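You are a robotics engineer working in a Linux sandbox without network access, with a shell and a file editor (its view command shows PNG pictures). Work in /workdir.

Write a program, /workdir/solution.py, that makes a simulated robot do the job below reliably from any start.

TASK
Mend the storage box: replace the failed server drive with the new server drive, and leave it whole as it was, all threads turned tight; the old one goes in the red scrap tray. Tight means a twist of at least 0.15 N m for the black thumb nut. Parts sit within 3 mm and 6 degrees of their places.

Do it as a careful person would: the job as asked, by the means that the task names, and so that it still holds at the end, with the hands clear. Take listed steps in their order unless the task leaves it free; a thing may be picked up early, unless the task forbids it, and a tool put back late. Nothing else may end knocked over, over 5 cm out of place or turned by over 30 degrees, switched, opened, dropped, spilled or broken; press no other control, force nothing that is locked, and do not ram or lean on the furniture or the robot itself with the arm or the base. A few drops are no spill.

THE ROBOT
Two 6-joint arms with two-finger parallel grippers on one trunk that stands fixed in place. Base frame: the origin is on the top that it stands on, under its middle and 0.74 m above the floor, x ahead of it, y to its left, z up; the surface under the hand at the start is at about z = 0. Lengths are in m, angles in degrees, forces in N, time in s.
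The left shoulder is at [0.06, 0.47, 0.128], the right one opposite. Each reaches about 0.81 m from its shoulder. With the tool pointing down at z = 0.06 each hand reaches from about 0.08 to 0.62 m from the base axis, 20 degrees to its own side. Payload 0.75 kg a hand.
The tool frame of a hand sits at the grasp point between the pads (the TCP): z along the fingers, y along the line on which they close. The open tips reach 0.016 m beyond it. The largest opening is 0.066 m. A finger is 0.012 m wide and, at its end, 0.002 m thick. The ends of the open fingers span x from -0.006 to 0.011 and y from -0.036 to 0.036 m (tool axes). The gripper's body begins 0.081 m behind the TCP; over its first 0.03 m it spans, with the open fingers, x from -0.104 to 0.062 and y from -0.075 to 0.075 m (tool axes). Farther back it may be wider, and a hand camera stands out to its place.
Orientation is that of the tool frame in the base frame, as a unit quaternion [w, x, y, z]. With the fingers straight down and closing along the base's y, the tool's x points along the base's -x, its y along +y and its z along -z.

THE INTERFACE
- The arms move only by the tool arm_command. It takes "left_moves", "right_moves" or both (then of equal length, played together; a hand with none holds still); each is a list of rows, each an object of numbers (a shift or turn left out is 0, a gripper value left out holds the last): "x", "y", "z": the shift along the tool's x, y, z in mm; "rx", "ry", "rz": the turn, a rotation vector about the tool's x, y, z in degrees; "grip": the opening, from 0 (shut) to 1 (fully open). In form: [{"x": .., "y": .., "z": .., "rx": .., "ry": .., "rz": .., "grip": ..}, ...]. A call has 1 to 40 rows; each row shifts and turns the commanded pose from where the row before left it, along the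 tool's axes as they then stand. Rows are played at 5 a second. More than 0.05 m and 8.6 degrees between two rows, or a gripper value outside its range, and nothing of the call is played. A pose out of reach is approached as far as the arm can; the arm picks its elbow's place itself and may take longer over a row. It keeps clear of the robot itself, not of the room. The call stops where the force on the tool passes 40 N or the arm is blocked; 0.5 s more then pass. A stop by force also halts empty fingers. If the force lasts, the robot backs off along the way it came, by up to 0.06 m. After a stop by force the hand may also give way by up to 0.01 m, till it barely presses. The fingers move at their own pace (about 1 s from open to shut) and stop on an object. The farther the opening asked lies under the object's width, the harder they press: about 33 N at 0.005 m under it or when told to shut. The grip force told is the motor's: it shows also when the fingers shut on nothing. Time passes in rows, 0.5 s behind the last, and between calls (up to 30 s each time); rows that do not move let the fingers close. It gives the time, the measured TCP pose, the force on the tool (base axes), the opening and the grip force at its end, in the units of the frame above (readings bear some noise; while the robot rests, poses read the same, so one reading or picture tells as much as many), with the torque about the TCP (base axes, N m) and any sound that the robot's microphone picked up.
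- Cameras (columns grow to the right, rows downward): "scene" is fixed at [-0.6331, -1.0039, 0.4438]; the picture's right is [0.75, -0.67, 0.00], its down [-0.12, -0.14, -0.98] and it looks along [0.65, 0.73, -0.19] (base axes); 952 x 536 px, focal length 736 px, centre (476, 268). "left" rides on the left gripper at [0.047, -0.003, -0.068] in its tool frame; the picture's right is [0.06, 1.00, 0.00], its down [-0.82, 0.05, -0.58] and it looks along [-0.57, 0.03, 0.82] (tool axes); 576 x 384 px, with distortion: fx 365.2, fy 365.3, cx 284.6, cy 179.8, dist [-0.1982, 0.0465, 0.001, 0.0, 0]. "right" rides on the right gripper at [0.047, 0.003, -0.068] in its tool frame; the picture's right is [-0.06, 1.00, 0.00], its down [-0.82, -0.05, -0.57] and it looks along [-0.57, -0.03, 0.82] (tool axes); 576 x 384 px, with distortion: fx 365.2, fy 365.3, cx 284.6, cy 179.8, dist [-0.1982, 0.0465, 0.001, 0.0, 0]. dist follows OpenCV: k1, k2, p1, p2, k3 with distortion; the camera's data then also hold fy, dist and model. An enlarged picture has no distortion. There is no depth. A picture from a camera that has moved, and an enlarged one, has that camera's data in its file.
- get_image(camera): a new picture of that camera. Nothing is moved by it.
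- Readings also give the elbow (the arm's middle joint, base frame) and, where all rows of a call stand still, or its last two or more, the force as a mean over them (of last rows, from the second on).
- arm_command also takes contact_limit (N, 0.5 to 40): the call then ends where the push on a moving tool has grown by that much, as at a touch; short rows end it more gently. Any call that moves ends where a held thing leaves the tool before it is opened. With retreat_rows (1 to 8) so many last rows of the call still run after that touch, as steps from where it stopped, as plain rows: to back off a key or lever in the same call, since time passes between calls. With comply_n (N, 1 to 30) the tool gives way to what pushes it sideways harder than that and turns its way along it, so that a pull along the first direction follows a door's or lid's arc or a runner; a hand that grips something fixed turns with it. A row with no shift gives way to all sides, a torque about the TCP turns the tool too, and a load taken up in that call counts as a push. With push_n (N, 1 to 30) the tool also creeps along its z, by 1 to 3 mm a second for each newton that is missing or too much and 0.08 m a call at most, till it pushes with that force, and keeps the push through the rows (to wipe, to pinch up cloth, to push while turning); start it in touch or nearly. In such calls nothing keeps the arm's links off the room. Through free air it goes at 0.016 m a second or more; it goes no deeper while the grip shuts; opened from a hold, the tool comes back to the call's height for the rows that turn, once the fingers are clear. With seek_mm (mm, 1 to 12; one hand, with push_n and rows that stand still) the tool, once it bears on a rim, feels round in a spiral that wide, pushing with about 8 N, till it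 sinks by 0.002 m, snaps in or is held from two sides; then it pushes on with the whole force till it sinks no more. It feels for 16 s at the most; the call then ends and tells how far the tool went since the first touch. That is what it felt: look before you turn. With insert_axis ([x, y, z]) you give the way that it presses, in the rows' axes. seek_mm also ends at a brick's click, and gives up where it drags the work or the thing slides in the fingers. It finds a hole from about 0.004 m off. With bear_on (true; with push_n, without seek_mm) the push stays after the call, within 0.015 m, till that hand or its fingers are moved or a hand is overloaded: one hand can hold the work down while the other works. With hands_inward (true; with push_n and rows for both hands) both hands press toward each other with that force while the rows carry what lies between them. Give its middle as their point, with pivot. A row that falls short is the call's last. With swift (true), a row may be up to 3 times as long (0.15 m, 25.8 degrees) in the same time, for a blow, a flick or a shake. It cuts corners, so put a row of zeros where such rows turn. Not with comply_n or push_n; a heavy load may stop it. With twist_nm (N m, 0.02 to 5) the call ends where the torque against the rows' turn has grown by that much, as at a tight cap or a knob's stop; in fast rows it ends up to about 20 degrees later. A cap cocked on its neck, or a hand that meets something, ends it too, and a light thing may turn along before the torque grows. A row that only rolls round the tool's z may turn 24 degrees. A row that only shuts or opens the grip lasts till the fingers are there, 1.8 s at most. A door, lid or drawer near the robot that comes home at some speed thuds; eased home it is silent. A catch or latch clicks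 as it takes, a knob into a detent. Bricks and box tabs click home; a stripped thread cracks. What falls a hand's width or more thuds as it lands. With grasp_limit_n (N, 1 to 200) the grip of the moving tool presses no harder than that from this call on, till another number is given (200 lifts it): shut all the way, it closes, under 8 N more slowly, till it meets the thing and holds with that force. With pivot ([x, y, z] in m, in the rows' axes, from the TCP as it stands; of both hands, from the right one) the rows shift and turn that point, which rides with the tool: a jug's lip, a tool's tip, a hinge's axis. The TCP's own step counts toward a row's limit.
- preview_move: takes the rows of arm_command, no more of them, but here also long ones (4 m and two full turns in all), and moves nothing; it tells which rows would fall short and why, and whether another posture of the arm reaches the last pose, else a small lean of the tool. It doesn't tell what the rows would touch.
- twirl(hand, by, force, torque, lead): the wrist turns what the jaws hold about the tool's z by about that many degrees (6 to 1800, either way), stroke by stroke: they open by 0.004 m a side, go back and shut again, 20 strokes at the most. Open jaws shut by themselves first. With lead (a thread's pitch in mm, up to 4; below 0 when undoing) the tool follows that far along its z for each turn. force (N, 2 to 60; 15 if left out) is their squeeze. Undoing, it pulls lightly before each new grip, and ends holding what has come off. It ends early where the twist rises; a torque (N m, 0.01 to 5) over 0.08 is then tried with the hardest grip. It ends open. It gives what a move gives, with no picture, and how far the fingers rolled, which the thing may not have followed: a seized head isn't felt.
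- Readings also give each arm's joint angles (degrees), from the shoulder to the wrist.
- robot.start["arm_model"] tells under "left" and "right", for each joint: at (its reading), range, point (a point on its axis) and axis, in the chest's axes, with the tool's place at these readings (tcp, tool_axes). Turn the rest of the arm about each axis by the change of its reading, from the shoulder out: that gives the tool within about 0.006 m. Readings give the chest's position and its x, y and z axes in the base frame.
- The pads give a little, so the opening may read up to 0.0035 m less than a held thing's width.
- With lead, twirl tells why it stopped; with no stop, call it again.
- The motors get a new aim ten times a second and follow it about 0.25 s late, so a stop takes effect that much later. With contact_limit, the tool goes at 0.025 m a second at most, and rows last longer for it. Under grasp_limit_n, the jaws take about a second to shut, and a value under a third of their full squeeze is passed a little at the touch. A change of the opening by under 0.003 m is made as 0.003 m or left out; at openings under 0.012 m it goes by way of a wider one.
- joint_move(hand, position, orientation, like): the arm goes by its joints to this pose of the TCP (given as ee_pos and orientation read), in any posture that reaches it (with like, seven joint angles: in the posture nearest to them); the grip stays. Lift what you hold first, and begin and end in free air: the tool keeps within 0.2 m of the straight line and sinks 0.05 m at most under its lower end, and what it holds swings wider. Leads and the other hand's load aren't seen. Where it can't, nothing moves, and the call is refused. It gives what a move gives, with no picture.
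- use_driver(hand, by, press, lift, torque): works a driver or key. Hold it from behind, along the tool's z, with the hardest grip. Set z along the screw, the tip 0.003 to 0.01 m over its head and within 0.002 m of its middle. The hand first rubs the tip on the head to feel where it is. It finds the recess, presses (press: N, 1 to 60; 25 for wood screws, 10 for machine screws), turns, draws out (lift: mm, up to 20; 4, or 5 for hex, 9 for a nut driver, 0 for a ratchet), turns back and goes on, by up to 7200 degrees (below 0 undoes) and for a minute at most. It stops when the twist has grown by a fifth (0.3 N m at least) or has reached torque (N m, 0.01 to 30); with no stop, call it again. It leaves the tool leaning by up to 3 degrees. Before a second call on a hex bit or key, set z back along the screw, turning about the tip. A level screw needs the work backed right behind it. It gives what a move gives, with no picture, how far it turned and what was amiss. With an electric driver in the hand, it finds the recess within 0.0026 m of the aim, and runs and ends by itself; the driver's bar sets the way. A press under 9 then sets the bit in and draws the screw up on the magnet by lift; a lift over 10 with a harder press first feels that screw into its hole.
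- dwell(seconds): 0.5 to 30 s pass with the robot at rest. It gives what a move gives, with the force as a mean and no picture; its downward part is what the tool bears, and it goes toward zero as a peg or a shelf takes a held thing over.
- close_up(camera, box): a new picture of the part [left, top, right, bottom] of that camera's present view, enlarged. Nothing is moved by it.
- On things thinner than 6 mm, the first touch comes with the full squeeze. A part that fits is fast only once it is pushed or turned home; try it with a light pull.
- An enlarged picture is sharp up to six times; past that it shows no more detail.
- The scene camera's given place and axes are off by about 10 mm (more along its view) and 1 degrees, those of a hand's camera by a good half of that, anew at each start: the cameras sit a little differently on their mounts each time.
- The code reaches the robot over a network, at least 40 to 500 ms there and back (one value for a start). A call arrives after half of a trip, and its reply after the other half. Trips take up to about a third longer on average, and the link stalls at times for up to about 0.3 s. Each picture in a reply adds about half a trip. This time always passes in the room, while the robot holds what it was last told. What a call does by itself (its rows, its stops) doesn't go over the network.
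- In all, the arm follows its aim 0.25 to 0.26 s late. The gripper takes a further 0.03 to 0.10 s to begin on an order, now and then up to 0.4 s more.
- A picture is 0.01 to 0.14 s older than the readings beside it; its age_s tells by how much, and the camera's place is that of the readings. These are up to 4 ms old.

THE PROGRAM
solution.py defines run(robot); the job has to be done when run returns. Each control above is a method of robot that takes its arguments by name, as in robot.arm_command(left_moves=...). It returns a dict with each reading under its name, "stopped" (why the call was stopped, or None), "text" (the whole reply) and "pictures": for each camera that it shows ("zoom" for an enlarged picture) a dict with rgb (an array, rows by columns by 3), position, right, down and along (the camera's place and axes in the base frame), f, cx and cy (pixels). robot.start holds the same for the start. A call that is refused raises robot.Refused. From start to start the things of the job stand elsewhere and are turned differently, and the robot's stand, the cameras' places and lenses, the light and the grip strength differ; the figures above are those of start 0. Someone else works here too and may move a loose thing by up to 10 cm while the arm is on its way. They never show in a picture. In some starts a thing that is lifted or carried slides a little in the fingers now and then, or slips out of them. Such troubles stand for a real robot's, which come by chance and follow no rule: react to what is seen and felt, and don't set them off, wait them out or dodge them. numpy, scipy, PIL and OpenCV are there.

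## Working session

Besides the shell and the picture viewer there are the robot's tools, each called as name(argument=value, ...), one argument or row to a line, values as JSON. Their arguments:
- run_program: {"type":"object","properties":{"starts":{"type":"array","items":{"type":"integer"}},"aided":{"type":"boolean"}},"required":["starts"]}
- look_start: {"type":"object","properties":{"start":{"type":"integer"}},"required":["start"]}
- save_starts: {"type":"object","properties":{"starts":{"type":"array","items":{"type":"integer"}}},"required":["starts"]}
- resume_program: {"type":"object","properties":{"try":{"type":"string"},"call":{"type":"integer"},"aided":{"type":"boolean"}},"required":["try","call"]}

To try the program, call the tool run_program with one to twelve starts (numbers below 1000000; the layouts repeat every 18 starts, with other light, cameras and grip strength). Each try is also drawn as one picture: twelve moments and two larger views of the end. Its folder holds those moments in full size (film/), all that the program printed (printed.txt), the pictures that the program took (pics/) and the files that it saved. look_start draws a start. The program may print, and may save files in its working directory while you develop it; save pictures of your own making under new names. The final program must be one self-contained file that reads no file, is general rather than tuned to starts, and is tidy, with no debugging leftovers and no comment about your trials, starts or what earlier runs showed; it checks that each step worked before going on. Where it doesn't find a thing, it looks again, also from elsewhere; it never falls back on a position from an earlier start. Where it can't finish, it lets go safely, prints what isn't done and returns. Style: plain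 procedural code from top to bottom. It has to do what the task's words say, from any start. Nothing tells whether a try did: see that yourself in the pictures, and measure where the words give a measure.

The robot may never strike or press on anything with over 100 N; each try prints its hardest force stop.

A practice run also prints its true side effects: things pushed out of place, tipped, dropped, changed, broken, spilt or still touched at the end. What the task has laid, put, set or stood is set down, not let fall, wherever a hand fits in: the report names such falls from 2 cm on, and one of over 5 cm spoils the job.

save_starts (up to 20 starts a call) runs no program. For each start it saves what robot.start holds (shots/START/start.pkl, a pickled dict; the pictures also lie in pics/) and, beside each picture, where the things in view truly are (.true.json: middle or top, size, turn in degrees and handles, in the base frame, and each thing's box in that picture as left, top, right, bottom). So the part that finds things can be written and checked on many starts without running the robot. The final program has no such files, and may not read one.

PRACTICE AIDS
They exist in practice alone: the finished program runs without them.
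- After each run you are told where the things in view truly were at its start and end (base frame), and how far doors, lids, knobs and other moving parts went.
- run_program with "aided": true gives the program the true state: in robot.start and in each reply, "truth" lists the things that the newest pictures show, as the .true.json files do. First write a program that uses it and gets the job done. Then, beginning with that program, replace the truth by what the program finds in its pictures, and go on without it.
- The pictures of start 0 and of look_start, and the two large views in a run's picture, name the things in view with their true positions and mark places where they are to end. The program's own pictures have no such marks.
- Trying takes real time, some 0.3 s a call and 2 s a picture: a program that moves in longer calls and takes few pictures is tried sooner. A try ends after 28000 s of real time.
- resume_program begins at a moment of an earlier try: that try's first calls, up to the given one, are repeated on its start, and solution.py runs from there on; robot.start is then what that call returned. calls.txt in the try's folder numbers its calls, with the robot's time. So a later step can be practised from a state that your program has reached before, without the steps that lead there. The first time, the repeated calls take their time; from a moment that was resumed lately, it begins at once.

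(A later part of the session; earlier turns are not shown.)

```bash
cd /workdir; cat dev/p5_*.py dev/p6_find.py
```

```text
# ---------------------------------------------------------------- moving the arms
# A joint only follows once its aim leads it by its dead band. For each arm the program keeps the joint
# readings q, the lead that the aim has at present, and the bands, which it learns on the way.

def read_pose(reply, hand):
    w, x, y, z = reply[hand + "_orientation"]
    return frame(reply[hand + "_ee_pos"], Rotation.from_quat([x, y, z, w]).as_matrix())


def note_joints(hand, q):
    """Each joint that has moved takes up its slack anew."""
    travel = np.abs(q - S[hand].get("q", q))
    moved = S["block"][hand + " slack"][travel > 0.12]
    S["P"][moved], S["P"][:, moved], S["x"][moved] = 0, 0, 0
    loosen(hand + " slack", SLACK * (travel > 0.12))
    loosen(hand + " offset", 0.06 * SLACK * np.sqrt(travel.max()))
    S[hand]["q"] = q


def take_reply(reply):
    """Note the readings of a reply; the rounded joint angles are refined with the tool's pose."""
    S["reply"] = reply
    for hand in SIDE:
        q = np.delete(np.array(reply[hand + "_joint angles"], float), 2)
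        J = joint_jacobian(hand, q)
        note_joints(hand, q + np.linalg.solve(J.T @ J + 2 * np.eye(6), J.T @ gap(read_pose(reply, hand), forward(hand, q))))
        S[hand]["width"] = reply[hand + "_gripper_width"]
    return reply


def begin(robot):
    S.clear()
    S.update(robot=robot, x=np.zeros(0), P=np.zeros((0, 0)), block={}, parts={}, heard="", seat=dict(SEAT), running={}, barred=[])
    S["fallen"] = {}  # the parts that have fallen, each with its width where it is pinched
    S["heights"] = np.full(level(0, CELL).shape[:2], HIGHEST, np.float32)
    for hand in SIDE:
        pic = robot.start["pictures"][hand]
        axes = Rotation.from_matrix(np.array([pic["right"], pic["down"], pic["along"]]).T).as_matrix()
        S[hand] = {"mount": inv(read_pose(robot.start, hand)) @ frame(pic["position"], axes), "lead": np.zeros(6),
                   "band": np.array([0.33, 0.5, 0.42, 0.18, 0.1, 0.36]), "doubt": np.array([np.diag([0.16, 0.01])] * 6)}
        add_block(hand + " offset", [1, 0.6, 0.8, 2.2, 2.2, 3])
        add_block(hand + " slack", SLACK)
        add_block(hand + " sag", [0, 0.2, 0.4, 0, 0.2, 0], [0, 0.1, 0.4, 0, 0.1, 0])
        add_block(hand + " camera", [2, 2, 5.5, 0.6, 0.6, 0.6])
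    take_reply(robot.start)


def readings_for(hand, T):
    """The joint readings at which the tool truly stands at T."""
    q = inverse(hand, T)
    return q - joint_error(hand, q)


def margin(hand, T):
    """By how many degrees a pose keeps off the nearest limit of a joint."""
    q = readings_for(hand, T)
    return min((q - JOINT_LOW).min(), (JOINT_HIGH - q).min())


def leaning_on(hand, force):
    """The lead of the joints that makes the tool push with a force."""
    return joint_jacobian(hand, S[hand]["q"])[:3].T @ force * (0.18 / np.pi) / STIFFNESS


def rows_through(hand, aims):
    poses = [forward(hand, q) for q in aims]
    return [dict(zip(("x", "y", "z", "rx", "ry", "rz"), offset(A, B).tolist())) for A, B in zip(poses, poses[1:])]


def width_of(name):
    return S["fallen"].get(name, GRIP[name]["width"])


def opening_for(name):
    return min(GRIP[name]["opening"] - GRIP[name]["width"] + width_of(name), FULL_OPENING)


def holding(hand, name):
    return S[hand]["width"] > 0.0005 and abs(S[hand]["width"] - width_of(name)) < 0.004


def command(hand, rows, free=True, **options):
    """Send rows to an arm; tells whether they were stopped, which is a trouble if the way was meant to be free."""
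    stopped = take_reply(S["robot"].arm_command(**{hand + "_moves": rows}, **options))["stopped"]
    S["heard"] += S["reply"]["text"].partition("heard:")[2].partition("\n")[0]
    for arm in (S["left"], S["right"]) if stopped else ():
        arm["lead"] = np.zeros(6)
        arm["doubt"][:, 0, 0] += 0.1
    for name in riders(hand):
        if not holding(hand, name):
            put(name, flat(*where(name)[:2, 3], heading(where(name))), FIXED)
            S["fallen"][name] = GRIP[name]["width"]
            raise Trouble("the %s has slipped out of the fingers" % name)
    if stopped and free:
        raise Trouble("the %s arm was stopped: %s" % (hand, stopped))
    return bool(stopped)


def play(hand, path, opening=None, free=True, **options):
    """Run through a list of joint readings, leading each joint by its band; tells why it stopped, if it did."""
    arm = S[hand]
    aims, goal, way = [arm["q"] + arm["lead"]], arm["q"], np.zeros(6)
    for q in path:
        moves = np.abs(q - goal) > 0.03
        way, goal = np.where(moves, np.sign(q - goal), way), np.where(moves, q, goal)
        aims.append(goal + arm["band"] * way)
    aims += [aims[-1], goal]
    rows = rows_through(hand, aims)
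    if opening is not None:
        rows[0]["grip"] = opening / FULL_OPENING
    distance = np.abs(goal - arm["q"]).max()
    if command(hand, rows, free, **options):
        return S["reply"]["stopped"]
    arm["lead"] = goal - arm["q"]
    for j in range(6) if free else ():
        doubt = arm["doubt"][j]
        doubt += np.diag([0.001 + (0.015 * distance)**2, 0.00002 + (0.001 * distance)**2])
        if way[j]:
            sense = np.array([1, way[j]])
            gain = doubt @ sense / (sense @ doubt @ sense + 0.14**2)
            doubt -= np.outer(gain, sense @ doubt)
            bias, wider = gain * (goal[j] - arm["q"][j])
            arm["lead"][j] -= bias
            arm["band"][j] = np.clip(arm["band"][j] + wider, 0.03, 1.2)
    return None


def bear(hand, q, force):
    """Go over, bit by bit, to pushing upward with a force from the joint readings q."""
    aims = np.linspace(S[hand]["q"] + S[hand]["lead"], q + leaning_on(hand, [0, 0, force]), 4)
    return play(hand, aims[1:], free=False)


def line(hand, T, step=20.0, **options):
    """Move the tool along a straight line, step millimetres a row."""
    A = where(hand)
    way = gap(T, A)
    n = int(np.clip(np.ceil(max(np.linalg.norm(way[:3]) / step, np.linalg.norm(way[3:]) / 6)), 1, 35))
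    shares = np.arange(1, n + 1) / n
    if n > 1:
        shares = np.r_[0.3 / n, shares[:-1], 1 - 0.3 / n, 1]
    return play(hand, [readings_for(hand, between(A, T, s)) for s in shares], **options)


def swing(hand, poses, opening=None):
    """Move through free air by the joints, from pose to pose."""
    knots = [S[hand]["q"]] + [readings_for(hand, T) for T in poses]
    fine = np.vstack([np.linspace(a, b, 20) for a, b in zip(knots, knots[1:])])
    steps = [np.linalg.norm(gap(forward(hand, a), forward(hand, b)).reshape(2, 3), axis=1) for a, b in zip(fine, fine[1:])]
    rows = np.r_[0, np.cumsum((np.array(steps) / [28, 6.5]).max(1))]
    n = int(rows[-1]) + 2
    path = np.array([np.interp(np.r_[0.3, np.arange(1, n), n - 0.3, n] / n * rows[-1], rows, joint) for joint in fine.T]).T
    for part in np.array_split(path, len(path) // 36 + 1):
        play(hand, part, opening)


def settle(hand, goal, limits, point=ORIGIN, tries=8):
    """Bring a point of the tool within limits (base axes) of where the tool pose goal() has it."""
    arm = S[hand]
    for attempt in range(tries + 1):
        now = where(hand) @ frame(point)
        miss = gap(goal() @ frame(point), now) / limits
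        if np.abs(miss).max() < 1 or attempt == tries:
            return np.abs(miss).max()
        J = joint_jacobian(hand, arm["q"])
        J[:3] += np.cross(np.radians(J[3:].T), (now[:3, 3] - where(hand)[:3, 3]) * 1000).T
        J /= np.asarray(limits, float)[:, None]
        best = (np.inf, None)
        for used in itertools.product((0, 1), repeat=6):
            A = J * used
            step = np.linalg.solve(A.T @ A + 0.05 * np.eye(6), A.T @ miss)
            cost = np.sum((miss - A @ step)**2) + np.sum((0.1 * A)**2)
            if any(used) and cost < best[0]:
                best = (cost, step)
        play(hand, [arm["q"] + best[1] / max(1, np.abs(best[1]).max() / 2.5)])


def set_grip(hand, opening):
    command(hand, [{"grip": min(opening / FULL_OPENING, 1)}])


def roll(hand, turn, pause=0):
    """Turn the tool about its own axis, clockwise seen from above; gives the twist that it then bears."""
    n = int(np.ceil(abs(turn) / 22))
    command(hand, [{"rz": turn / n}] * n + [{"rz": 0}] * pause)
    return -read_pose(S["reply"], hand)[:3, 2] @ S["reply"][hand + "_torque"]


# ---------------------------------------------------------------- finding things by their colours

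def colours(pic):
    """Which pixels have which colour; the black fingers give the measure for cast and brightness."""
    if "colours" not in pic:
        smooth = cv2.GaussianBlur(pic["rgb"].astype(np.float32), (0, 0), 1.2)
        r, g, b = cv2.split(np.log((smooth + 6) / (S[pic["hand"]]["black"] + 6)))
        green, warm, bright = g - (r + b) / 2, r - b, np.exp((r + g + b) / 3)
        table = (green > 0.075) & (green < 0.35) & (np.abs(warm + 0.07) < 0.2) & (bright > 1.3)
        plain = (np.abs(warm) < 0.25) & ~table
        pic["colours"] = {"table": table, "dark": plain & (bright < 2.2), "light": plain & (bright > 2.6),
                          "red": (r - g > 0.4) & (g - b < 0.25), "orange": (r - g > 0.2) & (g - b > 0.25),
                          "blue": warm < -0.35, "grey": plain, "hole": plain,
                          "bare": table & (green > 0.65 * np.percentile(np.r_[green[table], 0.15], 70))}
    return pic["colours"]


def count_colour(pics, points, colour):
    """For each point, how many pictures show it and how many of them show the colour there."""
    views, votes = np.zeros(points.shape[:-1], np.float32), np.zeros(points.shape[:-1], np.float32)
    for pic in pics:
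        u, seen = in_view(pic, apply(pic["eye"], points))
        views += seen
        votes += seen & colours(pic)[colour][u[..., 1].round().astype(int), u[..., 0].round().astype(int)]
    return views, votes


def level(z, cell):
    x, y = np.meshgrid(np.arange(AREA[0, 0], AREA[1, 0], cell), np.arange(AREA[0, 1], AREA[1, 1], cell))
    return np.dstack([x, y, np.full(x.shape, z)])


def patches(solids):
    """The coloured patches that solids show from above: colour, height, and points with weights for and against."""
    corners = np.vstack([bounds(solid) for solid in solids])
    x, y = np.meshgrid(*[np.arange(a - 0.016, b + 0.016, 0.002) for a, b in zip(corners.min(0)[:2], corners.max(0)[:2])])
    which = cast(solids, np.array([0, 0, 1000.0]), np.c_[x.ravel(), y.ravel(), np.full(x.size, -1000.0)])[1].reshape(x.shape)
    looks = [(solid[2], round(bounds(solid)[1, 2], 3)) for solid in solids]
    found = []
    for colour, z in sorted(set(looks)):
        own = np.array([look == (colour, z) for look in looks] + [False])[which]
        strange = np.array([look[0] != colour for look in looks] + [True])[which]
        inside, outside = [a & (cv2.dilate(b.astype(np.uint8), np.ones((15, 15))) > 0) for a, b in ((own, strange), (strange, own))]
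        if outside.any() and cv2.erode(own.astype(np.uint8), np.ones((2, 2))).sum() > 60:
            use = inside | outside
            found.append((colour, z, np.c_[x[use], y[use]], (inside / inside.sum() - outside / outside.sum())[use]))
    return found


def search(solids, pics, foot, cell=0.004):
    """The likeliest upright poses of the solids, standing at the height foot, each with its worth from 0 to 1."""
    layers = []
    for colour, z, points, weights in patches(solids):
        views, votes = count_colour(pics, level(foot + z, cell), colour)
        layers.append((votes / (views + min(2, len(pics) / 8)), points, weights))
    yaws, ground, worth = np.arange(-180, 0, 4), level(foot, cell), []
    for yaw in yaws:
        product = 1
        for shares, points, weights in layers:
            cells = np.round(points @ rot([0, 0, yaw])[:2, :2].T / cell).astype(int)
            half = np.abs(cells).max()
            kernel = np.zeros((2 * half + 1, 2 * half + 1), np.float32)
            np.add.at(kernel, (cells[:, 1] + half, cells[:, 0] + half), weights)
            product = product * np.maximum(cv2.filter2D(shares, -1, kernel), 0.02)
        worth.append(product**(1 / len(layers)))
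    worth, best = np.array(worth), []
    for _ in range(3):
        k, i, j = np.unravel_index(worth.argmax(), worth.shape)
        best.append((worth[k, i, j], flat(*ground[i, j, :2], yaws[k], foot)))
        alike = np.abs((yaws - yaws[k] + 90) % 180 - 90) < 30
        worth[alike[:, None, None] & (np.linalg.norm(ground - ground[i, j], axis=2) < 0.05)] = 0
    return best


def review(pics, name=None, least=0.7):
    """Go through earlier pictures with what is known now; gives the number of the part's edge points that matched."""
    matched = 0
    for pic in pics:
        note_joints(pic["hand"], pic["q"])
        found = name and see(pic, name, least)
        matched += found["count"] if found else 0
        pic["eye"] = inv(where(pic["hand"] + " camera"))
    take_reply(S["reply"])
    return matched


def shown(pic, name):
    """The share of a part that lies in a picture."""
    return in_view(pic, apply(pic["eye"] @ where(name), lattice(assembly(name), 0.02)))[1].mean()


def identify(name, pics, feet):
    """Enter a loose part at the pose, out of those that its colours suggest, at which its edges match best."""
    if name not in S["parts"]:
        put(name, flat(9, 9, -90), FIXED)
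    start = best = (40, S["x"], S["P"], S["parts"][name])
    last = where(name)
    taken = [where(n)[:3, 3] for n in S["parts"] if n != name and n.split()[0:2].count("drive") + (n in NUTS)]
    poses = sorted((found for foot in feet for found in search(assembly(name), pics, foot)), key=lambda found: -found[0])
    for worth, pose in poses[:5]:
        if worth < max(0.05, 0.5 * poses[0][0]) or any(np.linalg.norm(pose[:3, 3] - place) < 0.015 for place in taken):
            continue
        S["x"], S["P"] = start[1].copy(), start[2].copy()
        put(name, pose @ flat(0, 0, 180 * (pose[:3, 0] @ last[:3, 0] < 0)), [6, 6, 0.5, 0.2, 0.2, 4])
        matched = review(sorted(pics, key=lambda pic: -shown(pic, name)), name)
        if matched > best[0]:
            best = (matched, S["x"], S["P"], S["parts"][name])
    S["x"], S["P"], S["parts"][name] = best[1:]
    review(pics)
    return best is not start


def dark_share(name, side, pics):
    """How much of one of a drive's broad faces looks dark; the label is bright, the back is dark."""
    face = [[0.008 * side, y, z] for y in np.linspace(-0.02, 0.02, 5) for z in np.linspace(0.06, 0.085, 5)]
    facing = [pic for pic in pics if side * unit(inv(pic["eye"] @ where(name))[:3, 3])[0] > 0.25]
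    views, dark = count_colour(facing, apply(where(name), face), "dark")
    return (dark.sum() + 3) / (views.sum() + 5)


def survey_heights(pics, known):
    """The height up to which the room over each cell may be taken: a line of sight to the table proves room free."""
    heights = np.full(level(0, CELL).shape[:2], HIGHEST, np.float32)
    for z in np.linspace(HIGHEST - 0.02, 0, 14):
        views, votes = count_colour(pics, level(z, CELL), "table")
        heights[votes >= np.clip(views / 3, 1, 2)] = z
    heights = np.pad(cv2.medianBlur(heights, 3)[1:-1, 1:-1], 1, constant_values=HIGHEST)
    rows = np.flatnonzero((heights == 0).sum(1) > 20)
    heights[:rows[0] + 5] = heights[rows[-1] - 4:] = 0.001  # beside the table there is air, but nothing to stand on
    for hand in SIDE:  # an arm hides the table round its own foot
        out = np.linalg.norm(level(0, CELL)[..., :2] - shoulder(hand)[:2], axis=2)
        heights = np.minimum(heights, np.select([out < 0.07, out < 0.16], [0.17, 0.02], HIGHEST)).astype(np.float32)
    for name, rim in known.items():
        covered = stamp(np.zeros_like(heights), MODEL[name], where(name))
        heights[widened(covered, rim) > 0] = 0
    return heights


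def stamp(heights, solids, T):
    """Raise a map of heights to the solids."""
    for solid in solids:
        corners = apply(T, list(itertools.product(*bounds(solid).T)))
        cover = np.zeros_like(heights)
        hull = cv2.convexHull(np.round((corners[:, :2] - AREA[0]) / CELL).astype(np.int32))
        heights = np.maximum(heights, cv2.fillConvexPoly(cover, hull, float(corners[:, 2].max())))
    return heights


def widened(heights, rim):
    size = 2 * round(rim / CELL) + 1
    return cv2.dilate(heights, cv2.getStructuringElement(cv2.MORPH_ELLIPSE, (size, size)))
```

```bash
cd /workdir; cat dev/p6_lost.py; cat dev/p7_*.py
```

```text
# ---------------------------------------------------------------- finding a fallen part, in any pose

def skin(solids, count=200):
    """Points spread evenly over the outside of the solids, with their normals and colours."""
    corners = lattice(solids, 1)
    low, size = corners.min(0), np.ptp(corners, axis=0)
    step = np.sqrt(2 * size @ np.roll(size, 1) / count)
    points, normals, looks = [], [], []
    for normal in np.vstack([np.eye(3), -np.eye(3)]):
        cells = np.where(normal, 1, np.ceil(size / step)).astype(int)
        eye = low + 1000 * normal
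        rays = low + size * (np.argwhere(np.ones(cells)) + 0.5) / cells - eye
        reach, which, _ = cast(solids, eye, rays)
        points += list(eye + rays[which >= 0] * reach[which >= 0, None])
        normals += [normal * np.prod(np.where(normal, 1, size / cells / step))] * (which >= 0).sum()
        looks += [list(TONE).index(solids[k][2]) for k in which[which >= 0]]
    return np.array(points), np.array(normals), np.array(looks)


def evidence(pic, name, before=None):
    """For each line of sight: how far the known things are, and for each colour whether it speaks for a part (1) or against (-1).

    What else stands on the table is told by an earlier picture from the same place, else by the map.
    """
    rays = np.dstack(np.meshgrid(SIGHTS, SIGHTS[40:-40], 1.0)).reshape(-1, 3)
    eye, ways = inv(pic["eye"])[:3, 3], rays @ pic["eye"][:3, :3]
    depth, known = eye[2] / np.maximum(-ways[:, 2], 1e-3), np.full(len(rays), "table", object)

    def showing(pic, points):
        u, seen = in_view(pic, points)
        return {colour: mask[tuple(u[:, ::-1].round().astype(int).T)] & seen for colour, mask in colours(pic).items()}, seen

    def near(mask):
        return cv2.dilate(mask.astype(np.uint8).reshape(-1, len(SIGHTS)), np.ones((5, 5))).ravel()

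    if before:
        known[~showing(before, apply(before["eye"], eye + ways * depth[:, None]))[0]["table"]] = "grey"
    for solids, T in surroundings(pic["hand"], pic["eye"], name)[:-1]:
        reach, which, face = cast(solids, inv(T)[:3, 3], rays @ T[:3, :3])
        hit = reach < depth
        depth[hit], known[hit] = reach[hit], np.where(face == 2, np.array([solid[2] for solid in solids])[which], "grey")[hit]
    heights = widened(S["heights"], 0.015)
    for share in () if before else np.linspace(0.3, 1, 30):
        points = eye + ways * (depth * share)[:, None]
        known[under(heights, points) > np.maximum(points[:, 2], 0.002)] = "grey"
    shows, seen = showing(pic, rays)
    stands_out = np.where(shows["bare"], -1.0, seen * (1.0 - near(known != "table")))
    definite = np.any([shows[colour] for colour in ("bare", "dark", "light", "red", "orange", "blue")], 0)
    maps = []
    for colour in TONE:
        alike = ("dark", "grey", "light") if colour in ("grey", "hole") else (colour, "grey")[:1 + (colour in ("dark", "light"))]
        shaded = shows["dark"] & (colour == "light")
        maps.append(stands_out + np.where(shows[colour], 1.0 - near(np.isin(known, alike)), -1.0 * (definite & ~shaded)))
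    if name in NUTS:  # something large that is new doesn't speak for a nut
        maps = [m * np.where(m > 0, 1.3 - 1.5 * cv2.blur(np.maximum(m, 0).reshape(-1, len(SIGHTS)), (21, 21)).ravel(), 0.7) for m in maps]
    return pic["eye"], depth.astype(np.float32), np.array(maps, np.float32) / 2


def vote(view, points, looks):
    """What one view says of points (camera axes) having these colours; nothing if they are out of sight."""
    _, depth, maps = view
    cells = ((points[..., :2] / np.maximum(points[..., 2:], 0.01) - SIGHTS[[0, 40]]) / (SIGHTS[1] - SIGHTS[0]) + 0.5).astype(int)
    k = np.clip(cells[..., 1], 0, len(SIGHTS) - 81) * len(SIGHTS) + np.clip(cells[..., 0], 0, len(SIGHTS) - 1)
    return maps[looks, k] * (points[..., 2] < depth[k] + 0.012)


def pose_judge(name, views):
    """A function that tells, for many centres and turns of a part, how well its colours explain what is new in the views."""
    points, normals, looks = skin(MODEL[name])
    points, ground = points - centre_of(name), terrain(0.01, [name])

    def worth(places, turns):
        R = turns.as_matrix()
        placed = places[:, None] + points @ R.transpose(0, 2, 1)
        afloat = (placed[..., 2] - under(ground, placed.reshape(-1, 3)).reshape(len(R), -1)).min(1)
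        total = -3000 * (np.maximum(-0.002 - placed[..., 2].min(1), 0) + np.maximum(afloat - 0.005, 0))
        for view in views:
            facing = np.einsum("nij,ni->nj", R, unit(inv(view[0])[:3, 3] - places)) @ normals.T
            Q = apply(view[0], places)[:, None] + points @ (view[0][:3, :3] @ R).transpose(0, 2, 1)
            total += (np.maximum(facing, 0) * vote(view, Q, looks)).sum(1)
        return total

    return worth


def likely_poses(name, views, spots):
    """The poses of a part near one of the spots that suit the views best: on each of its sides, and at any slant (last)."""
    rng, (points, _, looks) = np.random.default_rng(len(views)), skin(MODEL[name])
    gain = sum(vote(view, apply(view[0], spots)[:, None], np.unique(looks)).max(1) for view in views)
    spots = spots[np.argsort(-gain)[:400]]
    worth = pose_judge(name, [view for view in views if np.abs(vote(view, apply(view[0], spots), looks[0])).sum() > 3])
    points, found = points - centre_of(name), []
    for up in UPS + [None]:
        slant = Rotation.random(1500, rng) if up is None else Rotation.from_rotvec(np.radians(tipping(up)))
        turns = Rotation.from_euler("z", rng.uniform(0, 7, (1500, 1))) * slant
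        places = spots[(len(spots) * rng.random(1500)**2).astype(int)] - turns.apply(rng.choice(points, 1500) * rng.random((1500, 1)))
        for spread in np.geomspace(1.2, 0.1, 18 if up is None else 9):
            parents = rng.choice(np.argsort(-worth(places, turns))[:int(3 + 25 * spread)], 300)
            step = rng.normal(size=(300, 6)) * spread * rng.random((300, 1))**1.5
            places = places[parents] + step[:, :3] * (0.003 + 0.25 * points.max())
            turns = Rotation.from_rotvec(step[:, 3:] * [0.4 * (up is None), 0.4 * (up is None), 0.4]) * turns[parents]
        worths = worth(places, turns)
        k = worths.argmax()
        found.append((worths[k], frame(places[k], turns[k].as_matrix()) @ frame(-centre_of(name)), up is None))
    found.sort(key=lambda entry: -entry[0])
    trace('likely', [(round(w), round(T[2, 2], 1), free) for w, T, free in found])
    return [(T, free) for value, T, free in found if value >= found[0][0] - 0.25 * abs(found[0][0])]


def alike(name, A, B):
    """Whether two poses of a part look much the same; a nut is round, and all parts look the same from the back."""
    same = np.abs(A[:3, 0] @ B[:3, 0]) > 0.98 or name in NUTS
    return same and A[:3, 2] @ B[:3, 2] > 0.98 and np.linalg.norm(apply(A, centre_of(name)) - apply(B, centre_of(name))) < 0.008


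def choose_pose(name, pics, poses):
    """Enter a fallen part at that of the poses, or of their reverses, at which its edges match best; tells whether they match well."""
    guesses = []
    for T, free in poses:
        height, centre = apply(T, corners_of(name))[:, 2].min(), apply(T, centre_of(name))
        grounded = height < 0.008 and not free
        for turn in (ORIGIN, 180 * T[:3, 0] if free else [0, 0, 180]):
            pose = raised(nudge(np.r_[ORIGIN, turn], centre) @ T, -height * grounded)
            if not any(alike(name, pose, other) and trust == 1 for other, _, trust in guesses):
                guesses.append((pose, [4, 4, 0.5 if grounded else 4] + [6 if free else 0.7] * 2 + [6], 1 if grounded else 0.9))
    if np.linalg.norm(gap(poses[0][0], seat_of(name))[:2]) < 100:
        guesses.append((seat_of(name), [2, 2, 1, 0.5, 0.5, 1], 1))
    start, best = (S["x"], S["P"]), (-np.inf,)
    for T, spread, trust in guesses:
        S["x"], S["P"] = start[0].copy(), start[1].copy()
        put(name, T, FIXED)
        give(name, spread, apply(T, centre_of(name)))
        review(pics * 2, name, 0.55)
        worth = trust * np.mean([agreement(pic, name) for pic in pics])
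        trace('guess', brief(T), '%.2f' % T[2, 2], '->', brief(where(name)), '%.2f' % where(name)[2, 2], 'worth %.3f' % worth)
        if worth > best[0]:
            best = (worth, S["x"], S["P"], S["parts"][name])
    S["x"], S["P"], S["parts"][name] = best[1:]
    review(pics)
    return best[0] > 0.62


def agreement(pic, name):
    """The share of a part's edges that a picture shows where they should be."""
    solids, others = MODEL[name], surroundings(pic["hand"], pic["eye"], name)
    found = match(pic, lambda T: visible_edges(pic, solids, T, others), pic["eye"] @ where(name), centre_of(name), np.eye(6) / 2)
    return found["score"] if found else 0.3


SIGHTS = np.linspace(-1.05, 1.05, 271)
UPS = [rot([turn, 0, 0])[2] for turn in (0, 90, 146, 180)] + [np.array([1.0, 0, 0])]  # at 146 degrees the hood lies on its handle


# ---------------------------------------------------------------- planning ways, views, grasps and free spots

def arm_frames(hand, q):
    """The poses of the tool and of the forearm's end."""
    T = forward(hand, q)
    return T, frame(T[:3, 3] - HAND * T[:3, 2], rot([0, 0, -SIDE[hand] * q[0]]) @ rot([0, q[1] + q[2], 0]))


def terrain(rim, without=(), arm=None):
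    """The heights of all that stands on the table, and of an arm that is in the way, widened by a rim."""
    heights = S["heights"]
    for name in S["parts"]:
        if name not in without:
            heights = stamp(heights, MODEL[name], where(name))
    if arm:
        for solids, T in zip((GRIPPER, FOREARM_SHAPE), arm_frames(arm, inverse(arm, where(arm)))):
            heights = stamp(heights, solids, T)
    return widened(heights, rim)


def under(heights, points):
    cells = np.clip(np.round((points[:, :2] - AREA[0]) / CELL).astype(int), 0, np.array(heights.shape[::-1]) - 1)
    return heights[cells[:, 1], cells[:, 0]]


def room(hand, q, heights, load=GRIPPER_POINTS):
    """By how much each point of the forearm, and each given point of the tool, clears the heights."""
    tool, forearm = arm_frames(hand, q)
    points = np.vstack([apply(tool, load), apply(forearm, FOREARM_POINTS)])
    return points[:, 2] - under(heights, points)


def lifted(hand, T, height):
    """The pose raised toward a height, as far as the arm reaches."""
    rises = np.arange(height - T[2, 3], 0, -0.005)
    return next((raised(T, rise) for rise in rises if margin(hand, raised(T, rise)) > 0), T)


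def load_of(hand):
    """Points that fill a gripper and what it holds, in the tool's axes."""
    return np.vstack([GRIPPER_POINTS] + [apply(inv(where(hand)) @ where(n), lattice(MODEL[n], 0.025)) for n in riders(hand)])


def low_route(hand, goal):
    """Poses, from over the start to over the goal, that carry a part as low as the things under it allow; or None."""
    heights, load = terrain(0.025, riders(hand), OTHER[hand]), load_of(hand)
    direct = [forward(hand, q) for q in np.linspace(inverse(hand, where(hand)), inverse(hand, goal), 40)]
    bulges, best = np.minimum(1, 1.5 * np.sin(np.linspace(0, np.pi, 40))), (np.inf, None)
    for inward, turn in itertools.product((0, 0.05, 0.1, 0.2, -0.05), (0, 40, -40)):
        poses = []
        for T, bulge in zip(direct, bulges):
            out = (T[:3, 3] - shoulder(hand)) * [1, 1, 0]
            T = frame(-unit(out) * bulge * min(inward, np.linalg.norm(out) - 0.28)) @ T @ flat(0, 0, turn * bulge)
            poses.append(raised(T, 0.03 + (under(heights, apply(T, load)) - apply(T, load)[:, 2]).max()))
        needed = np.array([T[2, 3] for T in poses])
        needed[[0, -1]] = np.maximum(needed[[0, -1]], [where(hand)[2, 3], goal[2, 3]])
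        steps = [0] + [np.linalg.norm(gap(A, B) * [1, 1, 0, 2, 2, 2]) / 1000 for A, B in zip(poses, poses[1:])]
        along = np.cumsum(steps)
        z = (needed - 1.3 * np.maximum(np.abs(along - along[:, None]) - max(steps), 0)).max(1)
        poses = [raised(T, height - T[2, 3]) for T, height in zip(poses, z)]
        cost = z**2 @ steps
        if cost < best[0] and all(margin(hand, T) > 1 and room(hand, inverse(hand, T), heights, load).min() > 0.02 for T in poses):
            best = (cost, poses)
    return best[1]


def route(hand, goal, rim=0.02):
    """Poses, from over the start to over the goal, through which the arm can swing freely; None if there are none."""
    low = riders(hand) and low_route(hand, goal)
    if low:
        return low
    heights, load = terrain(rim, riders(hand), OTHER[hand]), load_of(hand)
    levels = np.arange(0.13 + load[:, 2].max(), 0.42, 0.02)
    ends = [[inverse(hand, lifted(hand, T, height)) for T in (where(hand), goal)] for height in levels]
    rng, best = np.random.default_rng(0), (np.inf, 0, np.zeros((2, 3)), [], 0.0)
    for attempt in range(250):
        k, detours = attempt, best[2]
        if attempt >= len(levels):
            k = np.clip(best[1] + rng.integers(-1, 2), 0, len(levels) - 1)
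            detours = detours + rng.normal(size=(2, 3)) * [0.03, 0.03, 20] * rng.random() * 2
        way = list(np.linspace(*ends[k], 4))
        for i, (x, y, turn) in enumerate(detours, 1):
            T = forward(hand, way[i])
            T = frame([x, y, max(levels[k] - T[2, 3], 0)]) @ T @ flat(0, 0, turn)
            way[i] = np.clip(inverse(hand, T), JOINT_LOW + 6, JOINT_HIGH - 6)
        free = np.array([room(hand, q, heights, load) for a, b in zip(way, way[1:]) for q in np.linspace(a, b, 10)])
        lack = np.maximum(0.02 - free, 0).sum()
        if lack < best[0]:
            best = (lack, k, detours, way, free.min())
        if lack == 0 or attempt > 40 and best[4] > 0:
            return [forward(hand, q) for q in best[3]]
    return route(hand, goal, 0.005) if rim > 0.005 else None


def travel(hand, goal, opening=None):
    """Go up, over all that is in the way, and down to a pose in free air."""
    step = gap(goal, where(hand))
    if np.linalg.norm(step[:2]) < 15 and np.linalg.norm(step[3:]) < 10:
        return line(hand, goal, opening=opening)
    poses = route(hand, goal)
    if not poses:
        raise Trouble("the %s arm has no free way" % hand)
    if poses[0][2, 3] - where(hand)[2, 3] > 0.003:
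        line(hand, poses[0])
    swing(hand, poses[1:], opening)
    if np.linalg.norm(gap(where(hand), goal)[:3]) > 10:
        line(hand, goal)
    if np.linalg.norm(gap(where(hand), goal)[:3]) > 25:
        raise Trouble("the %s arm falls short" % hand)


def upright(hand, place, turn):
    """The tool straight down at a place, with the wrist turned so far from its middle."""
    out = np.asarray(place) - shoulder(hand)
    return downward(place, np.degrees(np.arctan2(out[1], out[0])) + turn)


def rest_pose(hand):
    return upright(hand, [0.26, 0.46 * SIDE[hand], 0.32], 0)


def park(hand):
    """Draw a hand back; if the other arm bars its way, that goes first."""
    if np.linalg.norm(gap(where(hand), rest_pose(hand))[:3]) > 30:
        if not riders(OTHER[hand]) and not route(hand, rest_pose(hand)):
            travel(OTHER[hand], rest_pose(OTHER[hand]), FULL_OPENING)
        travel(hand, rest_pose(hand), FULL_OPENING)


def viewpoints(hand, target, distance, leans):
    """The poses in free air from which a hand's camera looks at a point."""
    heights, poses = terrain(0.04, arm=OTHER[hand]), []
    for yaw, lean, farther in itertools.product(range(0, 360, 20), leans, (0, 0.07)):
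        T = downward(ORIGIN, yaw, lean)
        T[:3, 3] = target - apply(T @ S[hand]["mount"], np.array([0, -0.17, 1]) * (distance + farther))
        if margin(hand, T) > 3 and room(hand, inverse(hand, T), heights).min() > 0.03 and T[2, 3] > 0.15:
            poses.append(T)
    return poses


def edges_from(hand, T, name):
    """How many edge points of a part the hand's camera would show from a tool pose."""
    eye = inv(T @ S[hand]["mount"])
    return visible_edges(S[hand]["lens"], assembly(name), eye @ where(name), surroundings(hand, eye, name))[3].sum()


def holds(name, spare=False):
    """The ways to hold a part, as tool poses in its frame, each with its drawback; spare ones are for tight corners."""
    grip = GRIP[name]
    leans, shifts = ((0, 15, -15, 30, -30), (0, grip["aside"], -grip["aside"])) if spare else (grip["leans"], (0,))
    return [(downward([shift, 0, grip["height"] - PAD], turn, lean) @ frame([0, 0, -PAD]), abs(lean) / 4 + 100 * abs(shift))
            for shift in set(shifts) for lean in leans for turn in grip["turns"]]


def obstacles(name, rim, extra=()):
    """What the gripper has to clear at a part: where that stands on the table, and where it sits in the box."""
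    maps = [terrain(0, without) for without in ([name], [name, "chassis"] + riders("chassis"))]
    maps = [widened(stamp(heights, extra, where("tray")), rim) for heights in maps]
    return [np.where(heights > 0.002, heights, -1) for heights in maps]


def pinches(name):
    """The ways to pinch a fallen part, as tool poses in its frame, each with the part's width there."""
    found = []
    for point, turn, width in PINCHES[name]:
        points = lattice(gripper(min(width + 10, 66) / 1000), 0.01)
        for lean, back in itertools.product(range(0, 360, 9), (0, 180)):
            hold = frame(np.array(point) / 1000, rot(turn) @ rot([0, lean, 0])) @ flat(0, 0, back, -PAD) @ frame([-0.002, 0, 0])
            if apart(apply(hold, points), MODEL[name], np.eye(4)) > 0.001:
                found.append((hold, width / 1000))
    return found


def headroom(T, heights=None):
    """By how much a gripper at T clears the heights, or the bare table; its far parts are given more room."""
    points = apply(T, GRIPPER_POINTS)
    return (points[:, 2] + 0.05 * (GRIPPER_POINTS[:, 2] - 0.016) - (0 if heights is None else under(heights, points))).min()


def stance(name, hold):
    """How a part in this hold is best let go on the table, and its worth: most if it gets upright, else less the lower its top.

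    Where the gripper would meet the table, the part is let go leaning by as much as it rights itself.
    """
    if name not in S["fallen"]:
        return 1, np.eye(4)
    best = (-2, None)
    for up in [np.array([0, 0, 1.0]), np.array([0, 0, -1.0])] + [rot([0, 0, turn])[0] for turn in SIDES[name]]:
        R = rot(tipping(up))
        ease_off = unit(tipping(-(R @ hold[:3, :3])[:, 2]))
        for lean in range(0, 1 + (TOPPLE[name] if up[2] > 0 else 15 * (name in NUTS)), 5):
            pose = resting(name, rot(lean * ease_off) @ R)
            if headroom(pose @ hold) > -0.001 and (pose @ hold)[2, 2] < -0.05:
                best = max(best, (up[2] - lean / 200 - (pose @ hold)[2, 2] / 5, pose), key=lambda found: found[0])
                break
    return best


def ease(hand, name, pose, hold, maps, lift=0.05):
    """How easily a hand holds a part at a pose and lifts it from there, up to 15; at 0 it only just can."""
    T, in_box = pose @ hold, pose[2, 3] > 0.012 and name not in S["fallen"]
    reach = min(margin(hand, T), margin(hand, raised(T, GRIP[name]["lift"] if in_box else lift)), margin(hand, backed(name, T, 0.04)), 15)
    return reach if reach < 0 else min(reach, 1000 * room(hand, inverse(hand, T), maps[int(in_box)], OPEN_POINTS[name]).min())


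def backed(name, T, distance):
    """The tool pose from which the hand comes in to a part: straight above, or along the fingers to a fallen one."""
    return T @ frame([0, 0, -distance]) if name in S["fallen"] else raised(T, distance)


def choose_pinch(name):
    """The hand, hold and width with which a fallen part is taken best, so as to set it down nearer to upright."""
    pose, heights, best = where(name), terrain(0.004, [name]), (-np.inf, None)
    maps = obstacles(name, 0.004)
    for hold, width in pinches(name):
        if headroom(pose @ hold, heights) > -0.001:
            gain = stance(name, hold)[0] + (pose @ hold)[2, 2] / -10 - np.linalg.norm(apply(hold, [0, 0, PAD]) - centre_of(name))
            for hand in SIDE:
                start = ease(hand, name, pose, hold, maps)
                if start > 1 and gain + start / 100 > best[0]:
                    best = (gain + start / 100, (hand, hold, width))
    if not best[1]:
        raise Trouble("the fallen %s is out of reach" % name)
    return best[1]


def distances(taken):
    return cv2.distanceTransform((~taken).astype(np.uint8), cv2.DIST_L2, 5) * CELL


def bare_places(hand, name):
    """The places on the table that a hand reaches, the roomiest first, and a map of how much bare table is round each."""
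    heights, places = terrain(0, [name]), level(0, 0.02).reshape(-1, 3)
    space, clear = distances(heights > 0), distances(heights > 0.06)
    reach = np.linalg.norm(places[:, :2] - shoulder(hand)[:2], axis=1)
    worth = np.minimum(under(clear, places), 0.2) + np.minimum(under(space, places), 0.14) / 2
    worth -= np.linalg.norm(places - where("chassis")[:3, 3], axis=1) / 20 + np.maximum(np.abs(reach - 0.39) - 0.08, 0)
    good = (reach > 0.26) & (reach < 0.56) & (places[:, 0] > 0.05) & (under(space, places) > 0.025)
    return places[good][np.argsort(-worth[good])], space


def choose_grasp(name, pose, goals=()):
    """The best hand and hold for taking a part from a pose to one of the goals, with that goal; None if there is none."""
    elbow_room = {hand: np.log(1 + len(bare_places(hand, name)[0])) * (name in ON_RODS) for hand in SIDE}
    for rim, spare in ((0.015, False), (0.01, False), (0.01, True), (0.005, False), (0.005, True)):
        maps, best = obstacles(name, rim), (-np.inf, None)
        for hand, (hold, drawback) in itertools.product(SIDE, holds(name, spare and not goals and pose[2, 3] < 0.012)):
            start = ease(hand, name, pose, hold, maps)
            for goal in (goals or [pose]) if start > 1 and (hand, name, S["parts"][name]["owner"]) not in S["barred"] else ():
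                least = min(start, ease(hand, name, goal, hold, maps))
                worth = least - drawback - np.linalg.norm(pose[:3, 3] - shoulder(hand)) + 3 * elbow_room[hand]
                if least > 1 and worth > best[0]:
                    best = (worth, (hand, hold, goal))
        if best[1]:
            return best[1]
    return None


def free_spot(hand, name, goals=()):
    """A pose on the bare table for a held part; with goals, one from which a hand can take it to one of them."""
    hold, corners = inv(where(name)) @ where(hand), lattice(MODEL[name], 0.02)
    places, space = bare_places(hand, name)
    lie, barred = stance(name, hold)[1], []
    for rim, least in ((0.05, 10), (0.035, 6), (0.02, 2)):
        maps = obstacles(name, 0.01 + rim / 2, FULL_TRAY)
        near = obstacles(name, 0.01)
        onward = [(taker, way) for taker in SIDE for way, _ in holds(name)
                  if any(ease(taker, name, goal, way, near) > least for goal in goals)]
        for place, yaw in itertools.product(places[under(space, places) > rim], range(0, 360, 30)):
            pose = flat(*place[:2], yaw) @ lie
            if (under(space, apply(pose, corners)).min() > rim and ease(hand, name, pose, hold, maps, 0.12) > least
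                    and (not goals or any(ease(taker, name, pose, way, maps, 0.12) > least for taker, way in onward))
                    and all(np.linalg.norm(gap(pose, tried) / [80, 80, 80, 45, 45, 45]) > 1 for tried in barred)):
                if route(hand, raised(pose, 0.04) @ hold):
                    return pose
                barred.append(pose)
                if len(barred) % 5 == 0:
                    break
    raise Trouble("there is no free spot for the " + name)


def apart(points, solids, T):
    """The least distance between points and the solids at T."""
    local = apply(inv(T), points)
    return min(np.linalg.norm(local - np.clip(local, *bounds(solid)), axis=1).min() for solid in solids)


def run_up(T):
    """The poses through which a leaning tool comes in over the pose T."""
    return [raised(T, 0.015) @ frame([0, 0, -back]) for back in (0.12, 0.06, 0)]


def pressing_pose(hand):
    """Where a hand's shut fingertips best hold the box down, on a sound drive or an end wall, while the other hand pulls."""
    shut, pulled = lattice(gripper(0), 0.015), S["seat"]["old drive"][0, 3]
    maps = [terrain(0.01, arm=OTHER[hand])] + [terrain(0.005)] * 2
    tool, forearm = arm_frames(OTHER[hand], inverse(OTHER[hand], where(OTHER[hand])))
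    busy = [(gripper(0.015), tool), (gripper(0.015), raised(tool, 0.035)), (FOREARM_SHAPE, forearm)]
    ledges = [(SEAT[bay][0, 3], 0.116, 0.016, (45, 60), range(0, 360, 15)) for bay in BAYS if bay in S["parts"]]
    ledges += [(0.108 * s, 0.0705, 0.006, (60, 70), range(90 * s + 30, 90 * s + 151, 15)) for s in BOTH]
    best = (0, None)
    for (x, z, tip, leans, yaws), y in itertools.product(ledges, (-0.024, 0, 0.024)):
        leverage = min(min((0.18 + s * x) / (0.11 + s * pulled) for s in BOTH), (0.085 - abs(y)) / 0.052, 1.25)
        for yaw, lean, turn in itertools.product(yaws, leans, range(0, 360, 90)):
            T = where("chassis") @ downward([x, y, z], yaw, lean) @ flat(0, 0, turn) @ frame([-0.003, 0, -tip])
            way = run_up(T)
            reach = margin(hand, T) > 2 and min(margin(hand, pose) for pose in way)
            if reach > 2 and all(room(hand, inverse(hand, pose), heights, shut).min() > 0 for pose, heights in zip(way, maps)):
                own = [apply(pose, shut) for pose in way] + [apply(arm_frames(hand, inverse(hand, T))[1], FOREARM_POINTS)]
                free = min(apart(np.vstack(own), solids, pose) for solids, pose in busy)
                worth = 40 * leverage + 500 * min(free, 0.03) + min(reach, 12) / 2
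                if free > 0.006 and worth > best[0]:
                    best = (worth, T)
                    trace('press', 'lev %.2f free %.3f reach %.0f yaw %d lean %d turn %d x %d y %d' % (leverage, free, reach, yaw, lean, turn, x * 1000, y * 1000))
    return best[1]
```

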